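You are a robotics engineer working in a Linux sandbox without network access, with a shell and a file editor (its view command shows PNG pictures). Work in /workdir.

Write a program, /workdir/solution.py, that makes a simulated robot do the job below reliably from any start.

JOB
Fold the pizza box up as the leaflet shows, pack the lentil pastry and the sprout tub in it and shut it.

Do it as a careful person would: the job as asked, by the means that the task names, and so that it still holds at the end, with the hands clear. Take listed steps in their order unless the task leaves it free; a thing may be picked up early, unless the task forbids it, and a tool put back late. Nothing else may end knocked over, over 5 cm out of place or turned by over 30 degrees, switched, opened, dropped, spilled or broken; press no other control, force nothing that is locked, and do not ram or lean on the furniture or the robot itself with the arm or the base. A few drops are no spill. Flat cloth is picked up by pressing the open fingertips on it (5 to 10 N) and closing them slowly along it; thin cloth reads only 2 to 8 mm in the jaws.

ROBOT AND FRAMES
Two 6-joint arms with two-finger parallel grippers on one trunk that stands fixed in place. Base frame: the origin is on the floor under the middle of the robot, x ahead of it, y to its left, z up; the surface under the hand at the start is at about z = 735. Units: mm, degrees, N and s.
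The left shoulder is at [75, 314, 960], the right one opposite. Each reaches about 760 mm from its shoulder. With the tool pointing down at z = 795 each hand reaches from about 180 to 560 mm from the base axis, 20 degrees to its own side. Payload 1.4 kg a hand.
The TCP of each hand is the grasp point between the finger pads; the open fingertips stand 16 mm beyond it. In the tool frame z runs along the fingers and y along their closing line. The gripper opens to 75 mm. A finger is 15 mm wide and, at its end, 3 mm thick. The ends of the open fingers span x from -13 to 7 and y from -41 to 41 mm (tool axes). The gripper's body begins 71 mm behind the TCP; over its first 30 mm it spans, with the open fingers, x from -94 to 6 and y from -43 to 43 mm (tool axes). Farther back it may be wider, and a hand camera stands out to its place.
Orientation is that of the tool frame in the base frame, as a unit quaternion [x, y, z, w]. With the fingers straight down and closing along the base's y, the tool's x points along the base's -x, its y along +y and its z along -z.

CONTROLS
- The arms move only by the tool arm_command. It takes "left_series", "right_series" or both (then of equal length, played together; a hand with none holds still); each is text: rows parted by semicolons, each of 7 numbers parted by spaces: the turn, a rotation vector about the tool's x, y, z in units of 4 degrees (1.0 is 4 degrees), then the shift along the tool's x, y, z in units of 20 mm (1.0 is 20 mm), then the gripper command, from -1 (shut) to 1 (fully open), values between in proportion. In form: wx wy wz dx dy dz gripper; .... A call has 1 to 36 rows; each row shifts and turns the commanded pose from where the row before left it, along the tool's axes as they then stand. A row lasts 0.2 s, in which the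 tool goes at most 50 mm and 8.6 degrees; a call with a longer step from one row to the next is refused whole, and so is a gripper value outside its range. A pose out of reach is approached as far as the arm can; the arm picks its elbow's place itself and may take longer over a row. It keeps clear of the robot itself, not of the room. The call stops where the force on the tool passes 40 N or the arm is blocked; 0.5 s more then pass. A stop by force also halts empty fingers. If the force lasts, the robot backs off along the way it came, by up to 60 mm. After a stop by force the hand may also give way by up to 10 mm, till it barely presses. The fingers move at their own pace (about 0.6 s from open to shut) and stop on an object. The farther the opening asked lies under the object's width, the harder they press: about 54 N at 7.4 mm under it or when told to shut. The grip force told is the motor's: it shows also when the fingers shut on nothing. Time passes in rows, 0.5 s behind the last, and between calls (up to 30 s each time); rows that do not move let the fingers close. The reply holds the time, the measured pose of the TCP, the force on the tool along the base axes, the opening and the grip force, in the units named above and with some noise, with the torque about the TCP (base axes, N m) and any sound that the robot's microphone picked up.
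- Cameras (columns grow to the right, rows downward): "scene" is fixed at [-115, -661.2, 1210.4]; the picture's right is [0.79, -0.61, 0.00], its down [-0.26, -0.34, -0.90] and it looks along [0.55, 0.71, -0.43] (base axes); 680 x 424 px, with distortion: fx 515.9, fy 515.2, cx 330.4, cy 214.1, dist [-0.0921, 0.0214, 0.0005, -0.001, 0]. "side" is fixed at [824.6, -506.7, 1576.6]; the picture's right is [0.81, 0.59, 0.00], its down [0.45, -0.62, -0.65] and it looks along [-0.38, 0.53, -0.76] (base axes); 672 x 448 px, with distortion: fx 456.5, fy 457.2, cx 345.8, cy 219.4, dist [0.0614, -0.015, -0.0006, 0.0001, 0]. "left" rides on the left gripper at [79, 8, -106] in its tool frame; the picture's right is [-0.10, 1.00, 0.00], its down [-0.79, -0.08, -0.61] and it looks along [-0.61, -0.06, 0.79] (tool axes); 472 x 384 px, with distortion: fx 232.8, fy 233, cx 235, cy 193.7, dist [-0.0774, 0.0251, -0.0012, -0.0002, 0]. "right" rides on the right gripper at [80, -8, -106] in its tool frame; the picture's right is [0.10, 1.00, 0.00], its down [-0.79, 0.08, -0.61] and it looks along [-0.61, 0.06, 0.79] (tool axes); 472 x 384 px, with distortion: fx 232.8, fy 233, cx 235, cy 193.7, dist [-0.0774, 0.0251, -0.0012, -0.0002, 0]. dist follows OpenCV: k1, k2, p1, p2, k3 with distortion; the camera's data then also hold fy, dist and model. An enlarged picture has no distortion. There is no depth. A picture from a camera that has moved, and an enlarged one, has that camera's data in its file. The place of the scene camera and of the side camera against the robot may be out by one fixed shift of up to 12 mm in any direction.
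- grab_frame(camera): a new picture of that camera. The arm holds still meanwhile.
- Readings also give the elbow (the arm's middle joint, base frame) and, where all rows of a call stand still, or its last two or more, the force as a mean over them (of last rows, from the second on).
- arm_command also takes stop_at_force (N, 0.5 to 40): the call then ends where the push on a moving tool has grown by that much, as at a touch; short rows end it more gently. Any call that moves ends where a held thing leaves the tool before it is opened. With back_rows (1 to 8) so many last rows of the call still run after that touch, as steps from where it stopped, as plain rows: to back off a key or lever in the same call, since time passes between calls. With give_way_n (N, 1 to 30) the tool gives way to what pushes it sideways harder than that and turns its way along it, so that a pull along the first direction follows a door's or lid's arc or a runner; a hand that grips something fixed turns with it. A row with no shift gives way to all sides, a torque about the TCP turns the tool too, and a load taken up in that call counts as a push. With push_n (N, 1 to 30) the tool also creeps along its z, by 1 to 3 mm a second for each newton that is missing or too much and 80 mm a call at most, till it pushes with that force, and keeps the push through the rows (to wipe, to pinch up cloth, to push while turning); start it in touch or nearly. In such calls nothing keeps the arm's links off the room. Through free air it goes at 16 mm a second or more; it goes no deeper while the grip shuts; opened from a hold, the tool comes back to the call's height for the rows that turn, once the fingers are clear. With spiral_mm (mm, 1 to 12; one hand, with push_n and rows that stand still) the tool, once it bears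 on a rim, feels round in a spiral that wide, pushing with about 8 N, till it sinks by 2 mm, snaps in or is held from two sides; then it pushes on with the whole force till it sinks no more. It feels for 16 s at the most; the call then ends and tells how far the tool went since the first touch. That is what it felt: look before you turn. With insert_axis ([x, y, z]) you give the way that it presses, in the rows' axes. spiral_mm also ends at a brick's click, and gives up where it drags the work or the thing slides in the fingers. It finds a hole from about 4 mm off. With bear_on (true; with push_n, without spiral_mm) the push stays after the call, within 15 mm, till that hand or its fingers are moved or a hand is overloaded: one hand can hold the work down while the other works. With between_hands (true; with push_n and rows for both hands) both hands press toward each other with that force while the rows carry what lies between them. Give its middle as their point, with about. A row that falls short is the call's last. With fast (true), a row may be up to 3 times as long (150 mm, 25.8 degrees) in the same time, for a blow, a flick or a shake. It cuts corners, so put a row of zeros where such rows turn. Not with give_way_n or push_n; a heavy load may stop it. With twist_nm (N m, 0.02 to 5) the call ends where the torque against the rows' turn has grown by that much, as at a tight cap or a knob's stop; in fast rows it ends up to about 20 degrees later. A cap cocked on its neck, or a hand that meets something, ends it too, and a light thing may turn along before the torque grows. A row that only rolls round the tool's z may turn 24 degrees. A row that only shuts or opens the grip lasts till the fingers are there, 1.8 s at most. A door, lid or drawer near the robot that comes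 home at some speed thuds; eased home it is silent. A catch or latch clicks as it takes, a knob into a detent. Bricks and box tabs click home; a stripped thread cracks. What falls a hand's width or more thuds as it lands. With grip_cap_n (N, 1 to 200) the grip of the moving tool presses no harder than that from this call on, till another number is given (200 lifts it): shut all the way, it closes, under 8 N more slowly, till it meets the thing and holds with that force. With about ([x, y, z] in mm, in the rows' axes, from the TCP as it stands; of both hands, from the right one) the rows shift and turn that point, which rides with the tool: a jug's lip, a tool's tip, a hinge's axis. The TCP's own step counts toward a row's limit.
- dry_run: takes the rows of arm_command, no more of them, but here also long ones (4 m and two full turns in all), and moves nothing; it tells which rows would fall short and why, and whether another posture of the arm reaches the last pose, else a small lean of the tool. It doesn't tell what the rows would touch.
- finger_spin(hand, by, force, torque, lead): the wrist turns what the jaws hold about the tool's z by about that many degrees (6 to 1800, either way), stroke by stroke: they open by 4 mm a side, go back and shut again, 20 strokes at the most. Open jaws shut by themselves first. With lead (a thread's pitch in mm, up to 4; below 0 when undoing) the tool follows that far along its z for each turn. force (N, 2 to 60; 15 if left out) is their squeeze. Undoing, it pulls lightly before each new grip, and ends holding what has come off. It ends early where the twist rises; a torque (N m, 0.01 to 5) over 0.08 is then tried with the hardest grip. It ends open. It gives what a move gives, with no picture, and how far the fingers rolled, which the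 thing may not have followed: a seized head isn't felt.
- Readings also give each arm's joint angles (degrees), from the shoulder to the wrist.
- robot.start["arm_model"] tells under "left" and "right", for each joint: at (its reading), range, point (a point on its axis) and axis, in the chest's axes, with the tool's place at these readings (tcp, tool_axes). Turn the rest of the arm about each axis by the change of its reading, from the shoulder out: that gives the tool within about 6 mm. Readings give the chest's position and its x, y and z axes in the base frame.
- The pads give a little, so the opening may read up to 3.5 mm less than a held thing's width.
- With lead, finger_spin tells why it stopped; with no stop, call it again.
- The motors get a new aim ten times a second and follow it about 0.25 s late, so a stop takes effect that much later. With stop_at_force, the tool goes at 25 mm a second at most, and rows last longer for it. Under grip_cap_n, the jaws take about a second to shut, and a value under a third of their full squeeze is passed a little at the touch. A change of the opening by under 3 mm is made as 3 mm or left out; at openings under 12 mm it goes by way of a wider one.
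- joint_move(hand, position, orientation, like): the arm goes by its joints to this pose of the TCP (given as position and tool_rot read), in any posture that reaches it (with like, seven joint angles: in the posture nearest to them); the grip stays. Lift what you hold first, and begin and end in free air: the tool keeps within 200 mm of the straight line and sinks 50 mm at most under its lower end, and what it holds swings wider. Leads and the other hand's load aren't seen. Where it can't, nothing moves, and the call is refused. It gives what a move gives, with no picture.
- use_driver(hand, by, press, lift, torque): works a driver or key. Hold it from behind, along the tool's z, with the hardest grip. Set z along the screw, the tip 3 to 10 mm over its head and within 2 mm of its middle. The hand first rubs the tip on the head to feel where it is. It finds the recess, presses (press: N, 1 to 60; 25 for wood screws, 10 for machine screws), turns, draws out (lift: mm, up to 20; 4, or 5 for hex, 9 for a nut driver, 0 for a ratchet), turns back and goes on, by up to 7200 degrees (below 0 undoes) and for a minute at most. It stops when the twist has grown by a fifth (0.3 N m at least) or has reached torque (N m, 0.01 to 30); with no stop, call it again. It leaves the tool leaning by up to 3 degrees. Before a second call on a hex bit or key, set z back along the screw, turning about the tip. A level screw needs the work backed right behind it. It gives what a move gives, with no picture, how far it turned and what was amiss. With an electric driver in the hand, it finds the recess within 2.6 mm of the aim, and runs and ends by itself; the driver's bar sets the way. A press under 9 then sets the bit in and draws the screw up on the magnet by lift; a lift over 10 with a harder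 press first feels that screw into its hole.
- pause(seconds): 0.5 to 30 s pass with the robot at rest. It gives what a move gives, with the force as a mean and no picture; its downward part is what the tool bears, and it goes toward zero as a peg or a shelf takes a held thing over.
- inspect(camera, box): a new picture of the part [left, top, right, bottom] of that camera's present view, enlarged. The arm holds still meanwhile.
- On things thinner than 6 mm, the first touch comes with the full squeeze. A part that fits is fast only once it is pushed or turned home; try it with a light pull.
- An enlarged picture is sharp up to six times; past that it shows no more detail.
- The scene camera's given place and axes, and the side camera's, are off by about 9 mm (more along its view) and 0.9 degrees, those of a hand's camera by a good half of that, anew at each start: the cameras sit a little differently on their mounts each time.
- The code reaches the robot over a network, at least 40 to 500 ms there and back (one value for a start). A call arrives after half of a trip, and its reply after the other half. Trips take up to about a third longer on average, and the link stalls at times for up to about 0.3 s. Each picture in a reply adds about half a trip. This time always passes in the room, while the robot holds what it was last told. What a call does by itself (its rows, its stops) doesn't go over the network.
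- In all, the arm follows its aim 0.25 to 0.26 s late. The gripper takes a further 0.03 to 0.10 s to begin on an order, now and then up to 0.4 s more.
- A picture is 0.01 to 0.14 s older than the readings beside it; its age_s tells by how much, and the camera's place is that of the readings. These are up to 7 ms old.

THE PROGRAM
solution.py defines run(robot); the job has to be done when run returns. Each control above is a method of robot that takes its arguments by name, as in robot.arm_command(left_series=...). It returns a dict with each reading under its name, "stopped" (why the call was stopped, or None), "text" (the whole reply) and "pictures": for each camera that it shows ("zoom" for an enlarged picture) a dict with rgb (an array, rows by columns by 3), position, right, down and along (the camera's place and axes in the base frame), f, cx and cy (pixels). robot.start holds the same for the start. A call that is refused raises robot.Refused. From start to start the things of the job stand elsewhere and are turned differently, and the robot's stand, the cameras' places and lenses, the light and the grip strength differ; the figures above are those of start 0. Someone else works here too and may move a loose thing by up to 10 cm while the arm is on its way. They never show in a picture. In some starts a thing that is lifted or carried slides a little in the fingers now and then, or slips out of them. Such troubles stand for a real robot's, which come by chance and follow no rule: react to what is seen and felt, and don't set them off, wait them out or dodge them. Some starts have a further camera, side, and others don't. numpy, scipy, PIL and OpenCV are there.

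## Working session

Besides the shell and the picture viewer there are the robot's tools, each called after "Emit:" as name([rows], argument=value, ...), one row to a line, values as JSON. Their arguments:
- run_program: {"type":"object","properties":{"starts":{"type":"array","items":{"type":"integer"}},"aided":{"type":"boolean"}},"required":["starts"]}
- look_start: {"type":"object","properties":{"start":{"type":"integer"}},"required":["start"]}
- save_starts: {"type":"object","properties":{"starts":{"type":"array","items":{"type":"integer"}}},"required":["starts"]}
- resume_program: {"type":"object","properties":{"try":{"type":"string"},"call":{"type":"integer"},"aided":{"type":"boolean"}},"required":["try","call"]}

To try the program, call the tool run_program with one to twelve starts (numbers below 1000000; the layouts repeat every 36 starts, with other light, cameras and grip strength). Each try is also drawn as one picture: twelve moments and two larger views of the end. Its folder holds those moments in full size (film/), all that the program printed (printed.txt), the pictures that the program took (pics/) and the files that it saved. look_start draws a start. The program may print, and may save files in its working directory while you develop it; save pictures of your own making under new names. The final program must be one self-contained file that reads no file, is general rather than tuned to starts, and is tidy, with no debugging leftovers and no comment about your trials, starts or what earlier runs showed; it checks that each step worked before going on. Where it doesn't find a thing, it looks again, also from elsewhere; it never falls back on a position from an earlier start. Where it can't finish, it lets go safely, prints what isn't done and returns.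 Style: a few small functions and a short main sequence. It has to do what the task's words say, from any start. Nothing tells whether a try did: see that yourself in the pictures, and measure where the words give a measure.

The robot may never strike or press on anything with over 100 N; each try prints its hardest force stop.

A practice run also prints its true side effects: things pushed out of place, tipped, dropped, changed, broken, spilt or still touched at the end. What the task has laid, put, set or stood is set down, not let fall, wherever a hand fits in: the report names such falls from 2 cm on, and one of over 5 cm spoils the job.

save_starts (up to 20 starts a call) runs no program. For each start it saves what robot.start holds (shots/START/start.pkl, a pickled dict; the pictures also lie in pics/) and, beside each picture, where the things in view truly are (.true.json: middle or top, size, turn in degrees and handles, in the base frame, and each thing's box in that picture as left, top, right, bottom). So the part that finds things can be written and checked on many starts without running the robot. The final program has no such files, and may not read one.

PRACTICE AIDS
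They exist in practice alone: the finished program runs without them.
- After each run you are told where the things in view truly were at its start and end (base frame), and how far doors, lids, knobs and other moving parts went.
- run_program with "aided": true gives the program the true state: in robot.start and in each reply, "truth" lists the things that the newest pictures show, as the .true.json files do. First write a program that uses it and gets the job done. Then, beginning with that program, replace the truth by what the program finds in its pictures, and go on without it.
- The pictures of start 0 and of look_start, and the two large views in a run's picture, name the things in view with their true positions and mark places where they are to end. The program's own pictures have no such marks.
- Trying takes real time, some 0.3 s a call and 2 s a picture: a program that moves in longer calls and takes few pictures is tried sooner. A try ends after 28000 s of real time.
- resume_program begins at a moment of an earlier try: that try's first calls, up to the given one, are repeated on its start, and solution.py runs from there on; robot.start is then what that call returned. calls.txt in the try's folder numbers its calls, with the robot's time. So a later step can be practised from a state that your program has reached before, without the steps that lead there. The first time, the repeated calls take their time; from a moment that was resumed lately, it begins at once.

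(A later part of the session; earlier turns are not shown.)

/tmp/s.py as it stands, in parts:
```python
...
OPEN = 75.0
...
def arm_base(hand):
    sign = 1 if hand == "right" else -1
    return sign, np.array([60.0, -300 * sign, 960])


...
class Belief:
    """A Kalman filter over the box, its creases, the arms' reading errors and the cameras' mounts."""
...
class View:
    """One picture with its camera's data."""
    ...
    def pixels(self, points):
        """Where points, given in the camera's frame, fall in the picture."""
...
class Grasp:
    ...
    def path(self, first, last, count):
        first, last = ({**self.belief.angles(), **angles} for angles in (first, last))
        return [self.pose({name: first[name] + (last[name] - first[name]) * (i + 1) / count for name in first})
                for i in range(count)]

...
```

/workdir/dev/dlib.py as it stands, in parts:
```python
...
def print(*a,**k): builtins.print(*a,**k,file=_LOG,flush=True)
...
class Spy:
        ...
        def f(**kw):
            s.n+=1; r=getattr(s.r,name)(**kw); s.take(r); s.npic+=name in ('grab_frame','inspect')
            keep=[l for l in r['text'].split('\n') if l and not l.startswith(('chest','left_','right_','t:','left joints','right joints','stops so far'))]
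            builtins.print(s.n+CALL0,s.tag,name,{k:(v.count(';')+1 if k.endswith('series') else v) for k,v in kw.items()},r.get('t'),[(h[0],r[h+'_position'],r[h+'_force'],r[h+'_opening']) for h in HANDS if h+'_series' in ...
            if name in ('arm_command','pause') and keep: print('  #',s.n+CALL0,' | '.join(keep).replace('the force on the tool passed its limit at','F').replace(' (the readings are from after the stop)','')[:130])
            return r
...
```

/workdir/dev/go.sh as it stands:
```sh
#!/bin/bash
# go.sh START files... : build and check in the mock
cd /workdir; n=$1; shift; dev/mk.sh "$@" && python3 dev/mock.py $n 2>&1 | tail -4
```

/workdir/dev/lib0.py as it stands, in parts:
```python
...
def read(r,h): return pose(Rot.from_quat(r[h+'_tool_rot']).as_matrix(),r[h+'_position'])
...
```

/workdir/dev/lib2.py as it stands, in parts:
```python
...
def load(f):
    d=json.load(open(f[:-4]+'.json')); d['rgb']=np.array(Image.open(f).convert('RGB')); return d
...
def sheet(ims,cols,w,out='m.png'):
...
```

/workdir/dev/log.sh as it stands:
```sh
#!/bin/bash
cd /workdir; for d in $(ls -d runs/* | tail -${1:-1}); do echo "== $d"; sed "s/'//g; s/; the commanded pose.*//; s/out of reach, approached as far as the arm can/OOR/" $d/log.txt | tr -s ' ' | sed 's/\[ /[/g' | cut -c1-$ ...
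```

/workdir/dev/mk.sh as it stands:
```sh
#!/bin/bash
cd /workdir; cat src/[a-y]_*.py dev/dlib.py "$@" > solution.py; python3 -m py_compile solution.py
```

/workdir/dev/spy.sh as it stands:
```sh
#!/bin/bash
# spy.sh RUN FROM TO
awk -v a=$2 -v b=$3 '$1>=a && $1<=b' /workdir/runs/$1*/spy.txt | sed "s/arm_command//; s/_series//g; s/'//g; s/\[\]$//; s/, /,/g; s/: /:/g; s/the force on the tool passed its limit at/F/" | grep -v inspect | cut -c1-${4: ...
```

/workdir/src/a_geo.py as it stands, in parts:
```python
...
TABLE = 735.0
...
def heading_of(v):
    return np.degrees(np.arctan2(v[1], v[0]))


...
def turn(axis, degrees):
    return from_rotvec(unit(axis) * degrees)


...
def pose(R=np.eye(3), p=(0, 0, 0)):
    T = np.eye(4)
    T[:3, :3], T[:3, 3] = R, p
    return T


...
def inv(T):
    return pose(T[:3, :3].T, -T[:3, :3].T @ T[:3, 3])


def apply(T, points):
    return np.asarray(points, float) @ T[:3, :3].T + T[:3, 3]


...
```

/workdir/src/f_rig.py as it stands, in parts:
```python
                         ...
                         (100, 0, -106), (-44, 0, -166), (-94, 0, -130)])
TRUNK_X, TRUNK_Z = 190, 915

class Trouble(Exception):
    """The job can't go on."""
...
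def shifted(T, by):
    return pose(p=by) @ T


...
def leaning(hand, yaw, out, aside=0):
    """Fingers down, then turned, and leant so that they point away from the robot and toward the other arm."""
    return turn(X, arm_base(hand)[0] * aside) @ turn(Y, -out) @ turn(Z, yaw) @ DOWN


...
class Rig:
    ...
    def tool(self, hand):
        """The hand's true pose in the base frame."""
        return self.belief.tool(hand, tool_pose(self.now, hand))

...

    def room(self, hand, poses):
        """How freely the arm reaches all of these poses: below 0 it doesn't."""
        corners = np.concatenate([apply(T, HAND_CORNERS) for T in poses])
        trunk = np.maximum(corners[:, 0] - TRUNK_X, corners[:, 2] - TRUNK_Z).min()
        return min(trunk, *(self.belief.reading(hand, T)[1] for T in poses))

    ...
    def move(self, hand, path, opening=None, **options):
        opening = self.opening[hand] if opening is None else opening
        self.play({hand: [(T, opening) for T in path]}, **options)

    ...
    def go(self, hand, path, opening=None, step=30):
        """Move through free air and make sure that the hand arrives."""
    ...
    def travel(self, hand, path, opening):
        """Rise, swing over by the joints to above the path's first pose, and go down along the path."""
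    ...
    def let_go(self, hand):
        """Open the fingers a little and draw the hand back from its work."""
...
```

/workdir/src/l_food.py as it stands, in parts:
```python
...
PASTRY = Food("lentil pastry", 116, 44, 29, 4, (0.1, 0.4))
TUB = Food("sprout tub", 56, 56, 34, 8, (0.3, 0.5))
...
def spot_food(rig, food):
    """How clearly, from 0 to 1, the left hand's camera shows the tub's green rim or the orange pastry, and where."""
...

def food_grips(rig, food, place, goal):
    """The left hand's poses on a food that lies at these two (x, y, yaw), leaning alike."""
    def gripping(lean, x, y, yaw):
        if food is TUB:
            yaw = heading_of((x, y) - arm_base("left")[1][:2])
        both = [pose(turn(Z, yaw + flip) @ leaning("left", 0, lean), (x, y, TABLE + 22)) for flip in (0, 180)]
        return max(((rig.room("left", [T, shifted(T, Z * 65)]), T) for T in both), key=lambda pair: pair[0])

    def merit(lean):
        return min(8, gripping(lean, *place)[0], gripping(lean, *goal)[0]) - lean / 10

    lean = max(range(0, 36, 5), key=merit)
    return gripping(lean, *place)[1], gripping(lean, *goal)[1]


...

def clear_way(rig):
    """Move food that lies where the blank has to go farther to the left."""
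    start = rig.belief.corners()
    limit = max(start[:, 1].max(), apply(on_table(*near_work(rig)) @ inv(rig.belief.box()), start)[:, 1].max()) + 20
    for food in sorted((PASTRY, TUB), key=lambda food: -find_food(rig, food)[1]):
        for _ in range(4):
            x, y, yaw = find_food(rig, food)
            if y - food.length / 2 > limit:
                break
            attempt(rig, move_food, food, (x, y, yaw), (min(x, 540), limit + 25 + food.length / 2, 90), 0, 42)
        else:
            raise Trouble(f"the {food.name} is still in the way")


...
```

```bash
cd /workdir && for d in runs/081*; do echo "== $(basename $d) front tries $(grep -c '^raise_front q' $d/log.txt); min q $(grep -o ' q[0-9]*' $d/log.txt | tr -d ' q' | sort -n | head -1): $(grep -v ' q[0-9]\|heard: click, click$\|^DONE' $d/log.txt | sed 's/ off \[.*//; s/out of reach, approached as far as the arm can/OOR/; s/; the commanded.*//' | cut -c1-75 | uniq -c | sed 's/^ *1 //' | tr '\n' '|')"; done
```

```text
== 081_start1081 front tries 2; min q 70: cal 88|edge 300.0|cal 67|
== 081_start1120 front tries 1; min q 68: cal 88|edge 250.0|cal 76|  # 217 stopped in row 19 (right hand): F 42 N|raise_wall: the right hand met too much resistance|  # 218 right hand OOR: row 6 (row 6: joint 4 at its end (1 is at the shoul|
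== 081_start1157 front tries 4; min q 63: cal 91|edge 300.0|cal 69|  # 245 stopped in row 14 (right hand): F 47 N|raise_wall: the right hand met too much resistance|  # 246 right hand OOR: row 4 (row 4: joint 4 at its end (1 is at the shoul|
== 081_start1194 front tries 1; min q 76: cal 93|edge 140.0|cal 90|
== 081_start1231 front tries 1; min q 65: cal 92|edge 254.0|cal 84|move_food: the fingers did not get the sprout tub|
== 081_start1268 front tries 1; min q 74: cal 92|edge 252.0|cal 81|
== 081_start1305 front tries 0; min q : cal 92|edge 240.0|  # 38 left hand OOR: row 2 (row 2: joint 6 at its end (1 is at the shoulde|  # 39 left hand OOR: row 1 (row 1: joint 6 at its end (1 is at the shoulde|  # 40 left hand OOR: row 1 (row 1: joint 6 at its end (1 is at the shoulde|  # 41 left hand OOR: row 1 (row 1: joint 6 at its end (1 is at the shoulde|move_food: the left hand did not get where it has to go|move_food: the fingers did not get the lentil pastry|  # 62 left hand OOR: row 18 (row 18: joint 6 at its end (1 is at the shoul|  # 63 left hand OOR: row 1 (row 1: joint 6 at its end (1 is at the shoulde|  # 64 left hand OOR: row 1 (row 1: joint 6 at its end (1 is at the shoulde|  # 65 left hand OOR: row 1 (row 1: joint 6 at its end (1 is at the shoulde|move_food: the left hand did not get where it has to go|  # 68 left hand OOR: row 1 (row 1: joint 6 at its end (1 is at the shoulde|  # 69 left hand OOR: row 1 (row 1: joint 6 at its end (1 is at the shoulde|  # 70 left hand OOR: row 1 (row 1: joint 6 at its end (1 is at the shoulde|  # 71 left hand OOR: row 1 (row 1: joint 6 at its end (1 is at the shoulde|move_food: the left hand did not get where it has to go|get_ready: the lentil pastry is still in the way|cal 92|edge 140.0|  # 145 left hand OOR: row 17 (row 17: joint 6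 at its end (1 is at the shou|  # 146 left hand OOR: row 1 (row 1: joint 6 at its end (1 is at the should|  # 147 left hand OOR: row 1 (row 1: joint 6 at its end (1 is at the should|  # 148 left hand OOR: row 1 (row 1: joint 6 at its end (1 is at the should|move_food: the left hand did not get where it has to go|  # 151 left hand OOR: row 1 (row 1: joint 6 at its end (1 is at the should|  # 152 left hand OOR: row 1 (row 1: joint 6 at its end (1 is at the should|  # 153 left hand OOR: row 1 (row 1: joint 6 at its end (1 is at the should|  # 154 left hand OOR: row 1 (row 1: joint 6 at its end (1 is at the should|move_food: the left hand did not get where it has to go|  # 157 left hand OOR: row 1 (row 1: joint 6 at its end (1 is at the should|  # 158 left hand OOR: row 1 (row 1: joint 6 at its end (1 is at the should|  # 159 left hand OOR: row 1 (row 1: joint 6 at its end (1 is at the should|  # 160 left hand OOR: row 1 (row 1: joint 6 at its end (1 is at the should|move_food: the left hand did not get where it has to go|  # 163 left hand OOR: row 1 (row 1: joint 6 at its end (1 is at the should|  # 164 left hand OOR: row 1 (row 1: joint 6 at its end (1 is at the should|  # 165 left hand OOR: row 1 (row 1: joint 6 at its end (1 is at the should|  # 166 left hand OOR: row 1 (row 1: joint 6 at its end (1 is at the should|move_food: the left hand did not get where it has to go|get_ready: the lentil pastry is still in the way|STOPPED|
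== 081_start1342 front tries 1; min q 72: cal 77|edge 240.0|cal 77|
== 081_start1379 front tries 1; min q 62: cal 88|edge 250.0|cal 72|
== 081_start1416 front tries 1; min q 67: cal 94|edge 298.0|cal 84|  # 206 stopped in row 15 (right hand): F 47 N|raise_wall: the right hand met too much resistance|  # 207 right hand OOR: row 4 (row 4: joint 4 at its end (1 is at the shoul|
== 081_start1455 front tries 1; min q 68: cal 94|edge 254.0|  # 68 stopped in row 6 (right hand): F 40 N|drag: the left or the right hand met too much resistance|cal 80|  # 237 stopped in row 20 (right hand): the held thing left the tool|raise_wall: the near wall slipped off the finger|  # 238 stopped in row 1 (right hand): the held thing left the tool|
== 081_start1492 front tries 1; min q 69: cal 90|edge 244.0|cal 88|  # 471 right hand OOR: row 11 (row 11: joint 4 at its end (1 is at the sho|
```

```bash
cd /workdir && dev/spy.sh 081_start1305 36 50 150 | cut -c1-150; grep -rh "clear of\|itself\|own body\|trunk" runs/*/spy.txt 2>/dev/null | sed 's/.*\[\(.\)/\1/' | cut -c1-130 | sed 's/[0-9.]\+/N/g' | sort | uniq -c | sort -rn | head -5; grep -rl "TRUNK" dev/*.py dev/old -r | head -3; ls runs/081_start1305/film
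```

```text
36 move_food pastry  {left:19} 51.7 [(l,[265.8,86.7,835.8],[0.5,-0.7,1.9],74.9)] 
37 move_food pastry grab_frame {camera:left} None [] 
38 move_food pastry  {left:26} 53.7 [(l,[267.0,87.9,833.9],[0.8,-1.8,-0.4],66.1)] [left hand out of reach,approached as far as the arm can:row 2 (row 
39 move_food pastry  {left:25} 54.7 [(l,[266.9,87.9,833.8],[2.4,-1.0,-0.1],66.1)] [left hand out of reach,approached as far as the arm can:row 1 (row 
40 move_food pastry  {left:25} 55.6 [(l,[267.5,90.0,834.0],[-1.2,-0.8,-1.9],66.1)] [left hand out of reach,approached as far as the arm can:row 1 (row
41 move_food pastry  {left:25} 56.6 [(l,[268.0,90.2,833.7],[-1.2,0.5,-0.1],66.1)] [left hand out of reach,approached as far as the arm can:row 1 (row 
42 move_food pastry grab_frame {camera:left} None [] 
43 move_food pastry  {left:2} 58.6 [(l,[267.3,91.7,869.4],[-0.6,0.6,-1.7],66.1)] 
44 move_food pastry  {left:31} 65.5 [(l,[265.8,74.6,834.1],[0.6,-0.8,1.9],74.9)] 
45 move_food pastry grab_frame {camera:left} None [] 
46 move_food pastry  {left:1} 67.8 [(l,[267.8,77.7,819.1],[0.1,0.2,0.9],66.1)] 
47 move_food pastry  {left:6} 69.8 [(l,[268.0,77.6,763.1],[-0.3,0.0,1.6],66.1)] 
48 move_food pastry  {left:9,grip_cap_n:4} 76.2 [(l,[268.1,77.3,762.7],[-1.2,0.5,0.1],0.4)] 
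49 move_food pastry  {left:6,grip_cap_n:200} 78.1 [(l,[266.2,80.5,822.7],[0.0,0.6,-1.7],0.4)] 
50 move_food pastry grab_frame {camera:left} None [] 
dev/old/src_ctx6/f_rig.py
dev/old/src_c10/f_rig.py
dev/old/src_c9/f_rig.py
00_0s.png
01_10s.png
02_30s.png
03_44s.png
04_66s.png
05_93s.png
06_110s.png
07_130s.png
08_155s.png
09_174s.png
10_207s.png
11_234s.png
```

View /workdir/runs/081_start1305/film/07_130s.png

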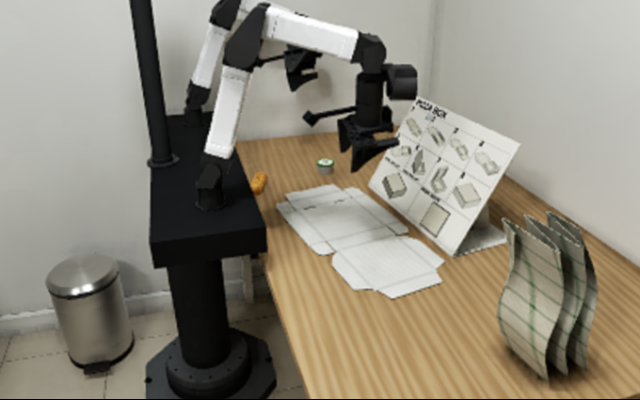

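```bash
cd /workdir/dev && cat > /tmp/a.py <<'E'
import sys; sys.path.insert(0,'/workdir/dev')
from lib2 import *
ims=[]
for c in ('scene','side'):
    v=View(c,load(f'/workdir/start0/pics/000_{c}.png')); im=np.uint8(np.clip(255*(v.rgb/255)**.5,0,255)).copy()
    for x,z,col in ((190,915,(255,0,0)),(160,890,(0,255,0)),(130,890,(0,255,255)),(160,830,(255,255,0))):
        P=v.pixels(apply(inv(v.pose),[(x,y,z) for y in np.linspace(-380,380,30)]))
        for p in P: cv2.circle(im,tuple(np.int32(p)),1,col,-1)
    ims.append(im)
sheet(ims,2,680)
E
python3 /tmp/a.py
```

```text
(no output)
```

View /workdir/dev/m.png

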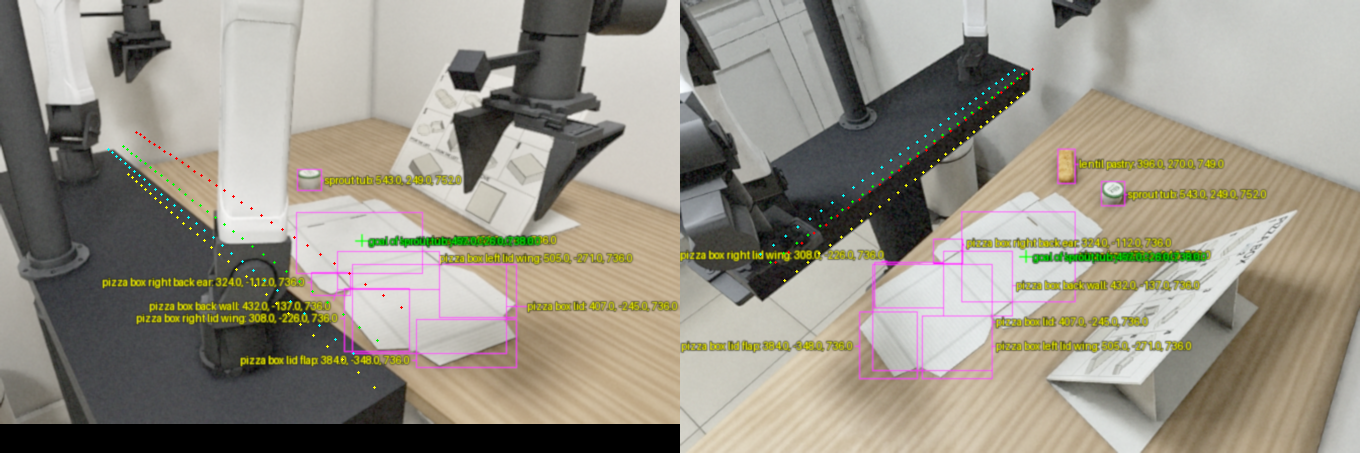

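```bash
cd /workdir && python3 - <<'E'
p='src/f_rig.py'; s=open(p).read()
s=s.replace("TRUNK_X, TRUNK_Z = 190, 915","TRUNK_X, TRUNK_Z = 140, 865")
s=s.replace('''    def room(self, hand, poses):
        """How freely the arm reaches all of these poses: below 0 it doesn't."""''','''    def room(self, hand, poses, margin=50):
        """How freely the arm reaches all of these poses, this far from the trunk: below 0 it doesn't."""''')
s=s.replace("return min(trunk, *(self","return min(trunk - margin, *(self")
open(p,'w').write(s)
p='src/l_food.py'; s=open(p).read()
i=s.index('def food_grips'); j=s.index('def clear_way')
s=s[:i]+'''def wrapped(degrees, period):
    return (degrees + period / 2) % period - period / 2


def outward(x, y):
    return heading_of((x, y) - arm_base("left")[1][:2])


def gripping(grip, up=0):
    """The left hand's pose on a food at (x, y), rolled from the way in which the arm reaches out, and leant."""
    x, y, roll, lean = grip
    return pose(turn(Z, outward(x, y) + roll) @ leaning("left", 0, lean), (x, y, TABLE + 22 + up))


def food_grips(rig, food, place, goal):
    """The grips on a food that lies at these two (x, y, yaw), leaning alike."""
    def best(lean, x, y, yaw, skews):
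        if food is TUB:
            rolls = [(roll, abs(roll) / 30) for roll in range(-90, 91, 30)]
        else:
            rolls = [(wrapped(yaw + flip + skew - outward(x, y), 360), abs(skew) / 5)
                     for flip in (0, 180) for skew in skews]
        rooms = [rig.room("left", [gripping((x, y, roll, lean), up) for up in (0, 65)], 15) for roll, _ in rolls]
        return max((min(8, room) + room / 100 - cost, (x, y, roll, lean)) for room, (roll, cost) in zip(rooms, rolls))

    pairs = [(best(lean, *place, (0, -10, 10, -20, 20)), best(lean, *goal, [0])) for lean in range(-20, 36, 5)]
    first, last = max(pairs, key=lambda pair: min(pair[0][0], pair[1][0]) - abs(pair[0][1][3]) / 10)
    return np.array(first[1]), np.array(last[1])


def take_food(rig, food, place, grip):
    """Look at a food once more from close by and shut the fingers softly on it. Returns the grip as it then is."""
    rig.travel("left", [gripping(grip, 70)], OPEN)
    score, nearer = spot_food(rig, food)
    turned = wrapped(nearer[2] - place[2], 180)
    if score < 0.4 or np.hypot(*(nearer - place)[:2]) > 25 or abs(turned) > 15:
        raise Trouble(f"the {food.name} is not where it was")
    grip = np.array([*nearer[:2], grip[2] + turned + outward(*grip[:2]) - outward(*nearer[:2]), grip[3]])
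    rig.go("left", [gripping(grip, 55)], food.width + 22)
    rig.go("left", [gripping(grip)], step=10)
    rig.busy.add("left")
    rig.move("left", [gripping(grip)] * 9, 0, grip_cap_n=food.squeeze)
    if abs(rig.width("left") - food.width) > 12:
        raise Trouble(f"the fingers did not get the {food.name}")
    return grip


def move_food(rig, food, place, goal, floor, lift):
    """Carry a food from where it lies to the goal, `floor` above the table, and set it down."""
    first, last = food_grips(rig, food, place, goal)
    first, width = take_food(rig, food, place, first), rig.width("left")
    across = [gripping(grip, lift + floor) for grip in np.linspace(first, last, 5)]
    down = gripping(last, floor + 1)
    try:
        for path, step in ((across[:1], 10), (across[1:], 15), ([down], 6)):
            rig.move("left", path, step=step)
            if rig.width("left") < width - 12:
                raise Trouble(f"the {food.name} slipped out of the fingers")
            rig.go("left", path[-1:], step=step)
    except Trouble:
        here = rig.tool("left")
        if rig.width("left") > width - 12:
            rig.move("left", [shifted(here, Z * (down - here)[2, 3])], step=5, stop_at_force=8)
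        raise
    rig.let_go("left")


'''+s[j:]
open(p,'w').write(s)
E
cat > /tmp/a.py <<'E'
import sys; sys.path.insert(0,'/workdir/dev')
from lib2 import *
class R(Rig):
    def __init__(s): s.belief=Belief()
rig=R()
for food,yaws in ((PASTRY,(65,90,115)),(TUB,(0,))):
  for yaw in yaws:
    print(food.name,yaw)
    for y in (0,100,200,340):
        out=[]
        for x in ((190,220,270,400,500,570) if food is PASTRY else (330,450,600,650,700)):
            a,b=food_grips(rig,food,np.array([x,y,yaw]),(340,-55,90))
            rm=min(rig.room('left',[gripping(a,u) for u in (0,65)],15),rig.room('left',[gripping(b,u) for u in (0,65)],15))
            mid=rig.room('left',[gripping(g,65) for g in np.linspace(a,b,5)],15)
            out.append('%d:%.0f/%.0f r%.0f>%.0f l%d'%(x,rm,mid,a[2],b[2],a[3]))
        print('  y',y,' | '.join(out))
E
time python3 /tmp/a.py
```

```text
lentil pastry 65
  y 0 190:-1/-0 r122>-38 l-10 | 220:8/8 r117>-38 l0 | 270:22/22 r-60>-38 l0 | 400:22/22 r-74>-38 l0 | 500:6/-14 r109>-38 l-5 | 570:-17/-17 r115>142 l-20
  y 100 190:-1/-0 r112>-38 l-10 | 220:11/11 r116>-38 l0 | 270:22/22 r-71>-38 l0 | 400:22/22 r-85>-38 l0 | 500:22/22 r-91>-38 l0 | 570:9/9 r66>-38 l35
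  y 200 190:-1/-0 r93>-38 l-10 | 220:20/22 r97>-38 l0 | 270:22/22 r-90>-38 l0 | 400:22/22 r81>-38 l0 | 500:22/22 r78>-38 l0 | 570:8/8 r-104>-38 l0
  y 340 190:-1/-0 r38>-38 l-10 | 220:22/22 r51>-38 l0 | 270:22/22 r54>-38 l0 | 400:22/22 r58>-38 l0 | 500:22/22 r60>-38 l0 | 570:14/14 r61>-38 l15
lentil pastry 90
  y 0 190:-8/-6 r-23>-38 l0 | 220:22/22 r-28>-38 l0 | 270:22/22 r-35>-38 l0 | 400:22/22 r-49>-38 l0 | 500:9/9 r-56>-38 l20 | 570:8/8 r-40>-38 l35
  y 100 190:-8/-6 r-33>-38 l0 | 220:22/22 r-39>-38 l0 | 270:22/22 r-46>-38 l0 | 400:22/22 r-60>-38 l0 | 500:14/14 r-66>-38 l0 | 570:12/12 r-59>-38 l30
  y 200 190:-8/-6 r128>-38 l0 | 220:22/22 r-58>-38 l0 | 270:22/22 r-65>-38 l0 | 400:22/22 r-74>-38 l0 | 500:22/22 r-77>-38 l0 | 570:9/8 r101>-38 l-5
  y 340 190:-8/-6 r73>-38 l0 | 220:18/22 r76>-38 l0 | 270:22/22 r79>-38 l0 | 400:22/22 r83>-38 l0 | 500:22/22 r85>-38 l0 | 570:9/9 r-94>-38 l0
lentil pastry 115
  y 0 190:-1/-0 r12>-38 l-10 | 220:22/22 r-3>-38 l0 | 270:22/22 r-10>-38 l0 | 400:20/20 r-24>-38 l0 | 500:18/18 r-31>-38 l20 | 570:12/12 r-35>-38 l35
  y 100 190:-1/-0 r2>-38 l-10 | 220:22/22 r-14>-38 l0 | 270:22/22 r-21>-38 l0 | 400:22/22 r-35>-38 l0 | 500:15/15 r-41>-38 l5 | 570:14/14 r-44>-38 l25
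  y 200 190:-1/-0 r-17>-38 l-10 | 220:22/22 r-33>-38 l0 | 270:22/22 r-40>-38 l0 | 400:22/22 r-49>-38 l0 | 500:22/22 r-52>-38 l0 | 570:10/10 r-54>-38 l15
  y 340 190:-1/-0 r-72>-38 l-10 | 220:18/22 r-79>-38 l0 | 270:22/22 r-76>-38 l0 | 400:22/22 r-72>-38 l0 | 500:22/22 r-70>-38 l0 | 570:12/12 r111>-38 l0
sprout tub 0
  y 0 330:19/19 r0>0 l0 | 450:20/20 r0>0 l10 | 600:7/7 r0>0 l35 | 650:-27/-27 r0>0 l35 | 700:-65/-65 r0>0 l35
  y 100 330:19/19 r0>0 l0 | 450:19/19 r0>0 l0 | 600:22/22 r0>0 l30 | 650:3/3 r0>0 l35 | 700:-34/-34 r0>0 l35
  y 200 330:19/19 r0>0 l0 | 450:19/19 r0>0 l0 | 600:10/10 r0>0 l20 | 650:21/21 r0>0 l35 | 700:-16/-16 r0>0 l35
  y 340 330:19/19 r0>0 l0 | 450:19/19 r0>0 l0 | 600:16/16 r0>0 l20 | 650:11/11 r0>0 l30 | 700:-11/-11 r0>0 l35
real	0m6.500s
user	0m6.590s
sys	0m0.064s
```

```bash
cd /workdir && for d in runs/077* runs/081*; do echo "$(basename $d | cut -c10-): $(grep "grip_cap_n': 12" $d/spy.txt | python3 -c "
import sys,re
for l in sys.stdin:
    m=re.search(r\"\('r', \[(.*?)\], \[(.*?)\], (.*?)\)\",l); f=[float(x) for x in m[2].split(',')]
    print(l.split()[2]+':'+('STOP' if 'stopped' in l else '%.0f'%f[2]),end=' ')
")"; done; dev/spy.sh 081_start1455 62 70 130 | cut -c1-130
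```

```text
127: -1:22 -1:21 1:27 1:28 
140: -1:26 -1:STOP -1:19 1:25 1:24 
211: arm_command:26 -1:28 1:22 1:26 
324: -1:22 -1:25 1:29 1:31 
451: -1:22 -1:STOP -1:24 1:29 1:34 
579: arm_command:22 -1:22 1:26 1:27 
1081: -1:23 arm_command:18 1:26 1:27 
1120: arm_command:24 -1:STOP 1:28 1:25 
1157: -1:STOP arm_command:26 1:26 1:25 
1194: -1:27 -1:22 1:27 1:25 
1231: -1:25 -1:20 1:26 1:24 
1268: -1:26 -1:22 1:24 1:25 
1305: 
1342: -1:20 -1:19 1:18 1:23 
1379: -1:26 -1:18 1:27 1:24 
1416: arm_command:STOP arm_command:24 1:27 1:29 
1455: -1:27 -1:STOP arm_command:27 1:26 1:26 
1492: -1:26 -1:22 1:26 1:24 
62 drag  {right:4} 76.0 [(r,[432.9,-253.0,762.2],[-0.1,0.2,1.2],0.0)] 
63 drag  {right:1} 76.8 [(r,[433.0,-251.6,759.6],[-3.7,0.2,1.0],0.0)] 
64 drag  {right:2} 77.7 [(r,[433.2,-252.7,752.6],[-1.8,0.4,5.8],0.0)] 
65 drag  {right:1} 78.5 [(r,[433.0,-252.6,752.0],[3.5,0.2,11.5],0.0)] 
66 drag  {right:1} 79.3 [(r,[432.7,-252.6,751.7],[4.5,0.8,13.4],0.0)] 
67 drag  {left:5,right:5} 80.9 [(l,[467.7,36.0,753.0],[8.9,-1.6,9.9],0.0),(r,[428.7,-249.0,751.3],[3.8,-2.9,16.7],0.0)] 
68 drag  {left:8,right:8} 82.5 [(l,[451.5,40.2,754.9],[-3.7,3.0,3.1],0.0),(r,[419.7,-243.2,752.6],[0.0,-0.1,7.2],0.0)] [stopped in
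69 drag  {left:6,grip_cap_n:200} 84.3 [(l,[440.9,43.5,811.1],[0.5,0.6,-2.9],0.0)] 
70 drag  {right:6,grip_cap_n:200} 86.1 [(r,[414.0,-243.0,809.5],[0.6,0.4,-2.0],0.0)] 
```

```bash
cd /workdir && dev/go.sh 9 && dev/go.sh 12 && dev/mk.sh && awk 'length>120{print FILENAME": "FNR": "length}' src/*.py; cat > dev/warn.sh <<'E'
#!/bin/bash
# warn.sh RUN : short digest of the dev logs of a batch
cd /workdir; for d in runs/$1*; do echo "== $(basename $d | cut -c10-) front x$(grep -c '^raise_front q' $d/log.txt) minq $(grep -o ' q[0-9]*' $d/log.txt | tr -d ' q' | sort -n | head -1): $(grep -v ' q[0-9]\|heard: click, click$\|^DONE' $d/log.txt | sed 's/ off \[.*//; s/out of reach, approached as far as the arm can.*/OOR/; s/; the commanded.*//' | cut -c1-75 | uniq -c | sed 's/^ *1 //' | head -14 | tr '\n' '|')"; done
E
chmod +x dev/warn.sh
```

```text
mock ok 709 calls 1201 s {'let_go/l': 6, 'raise_lid/r': 1}
mock ok 743 calls 1242 s {'let_go/l': 6, 'raise_lid/r': 1}
```

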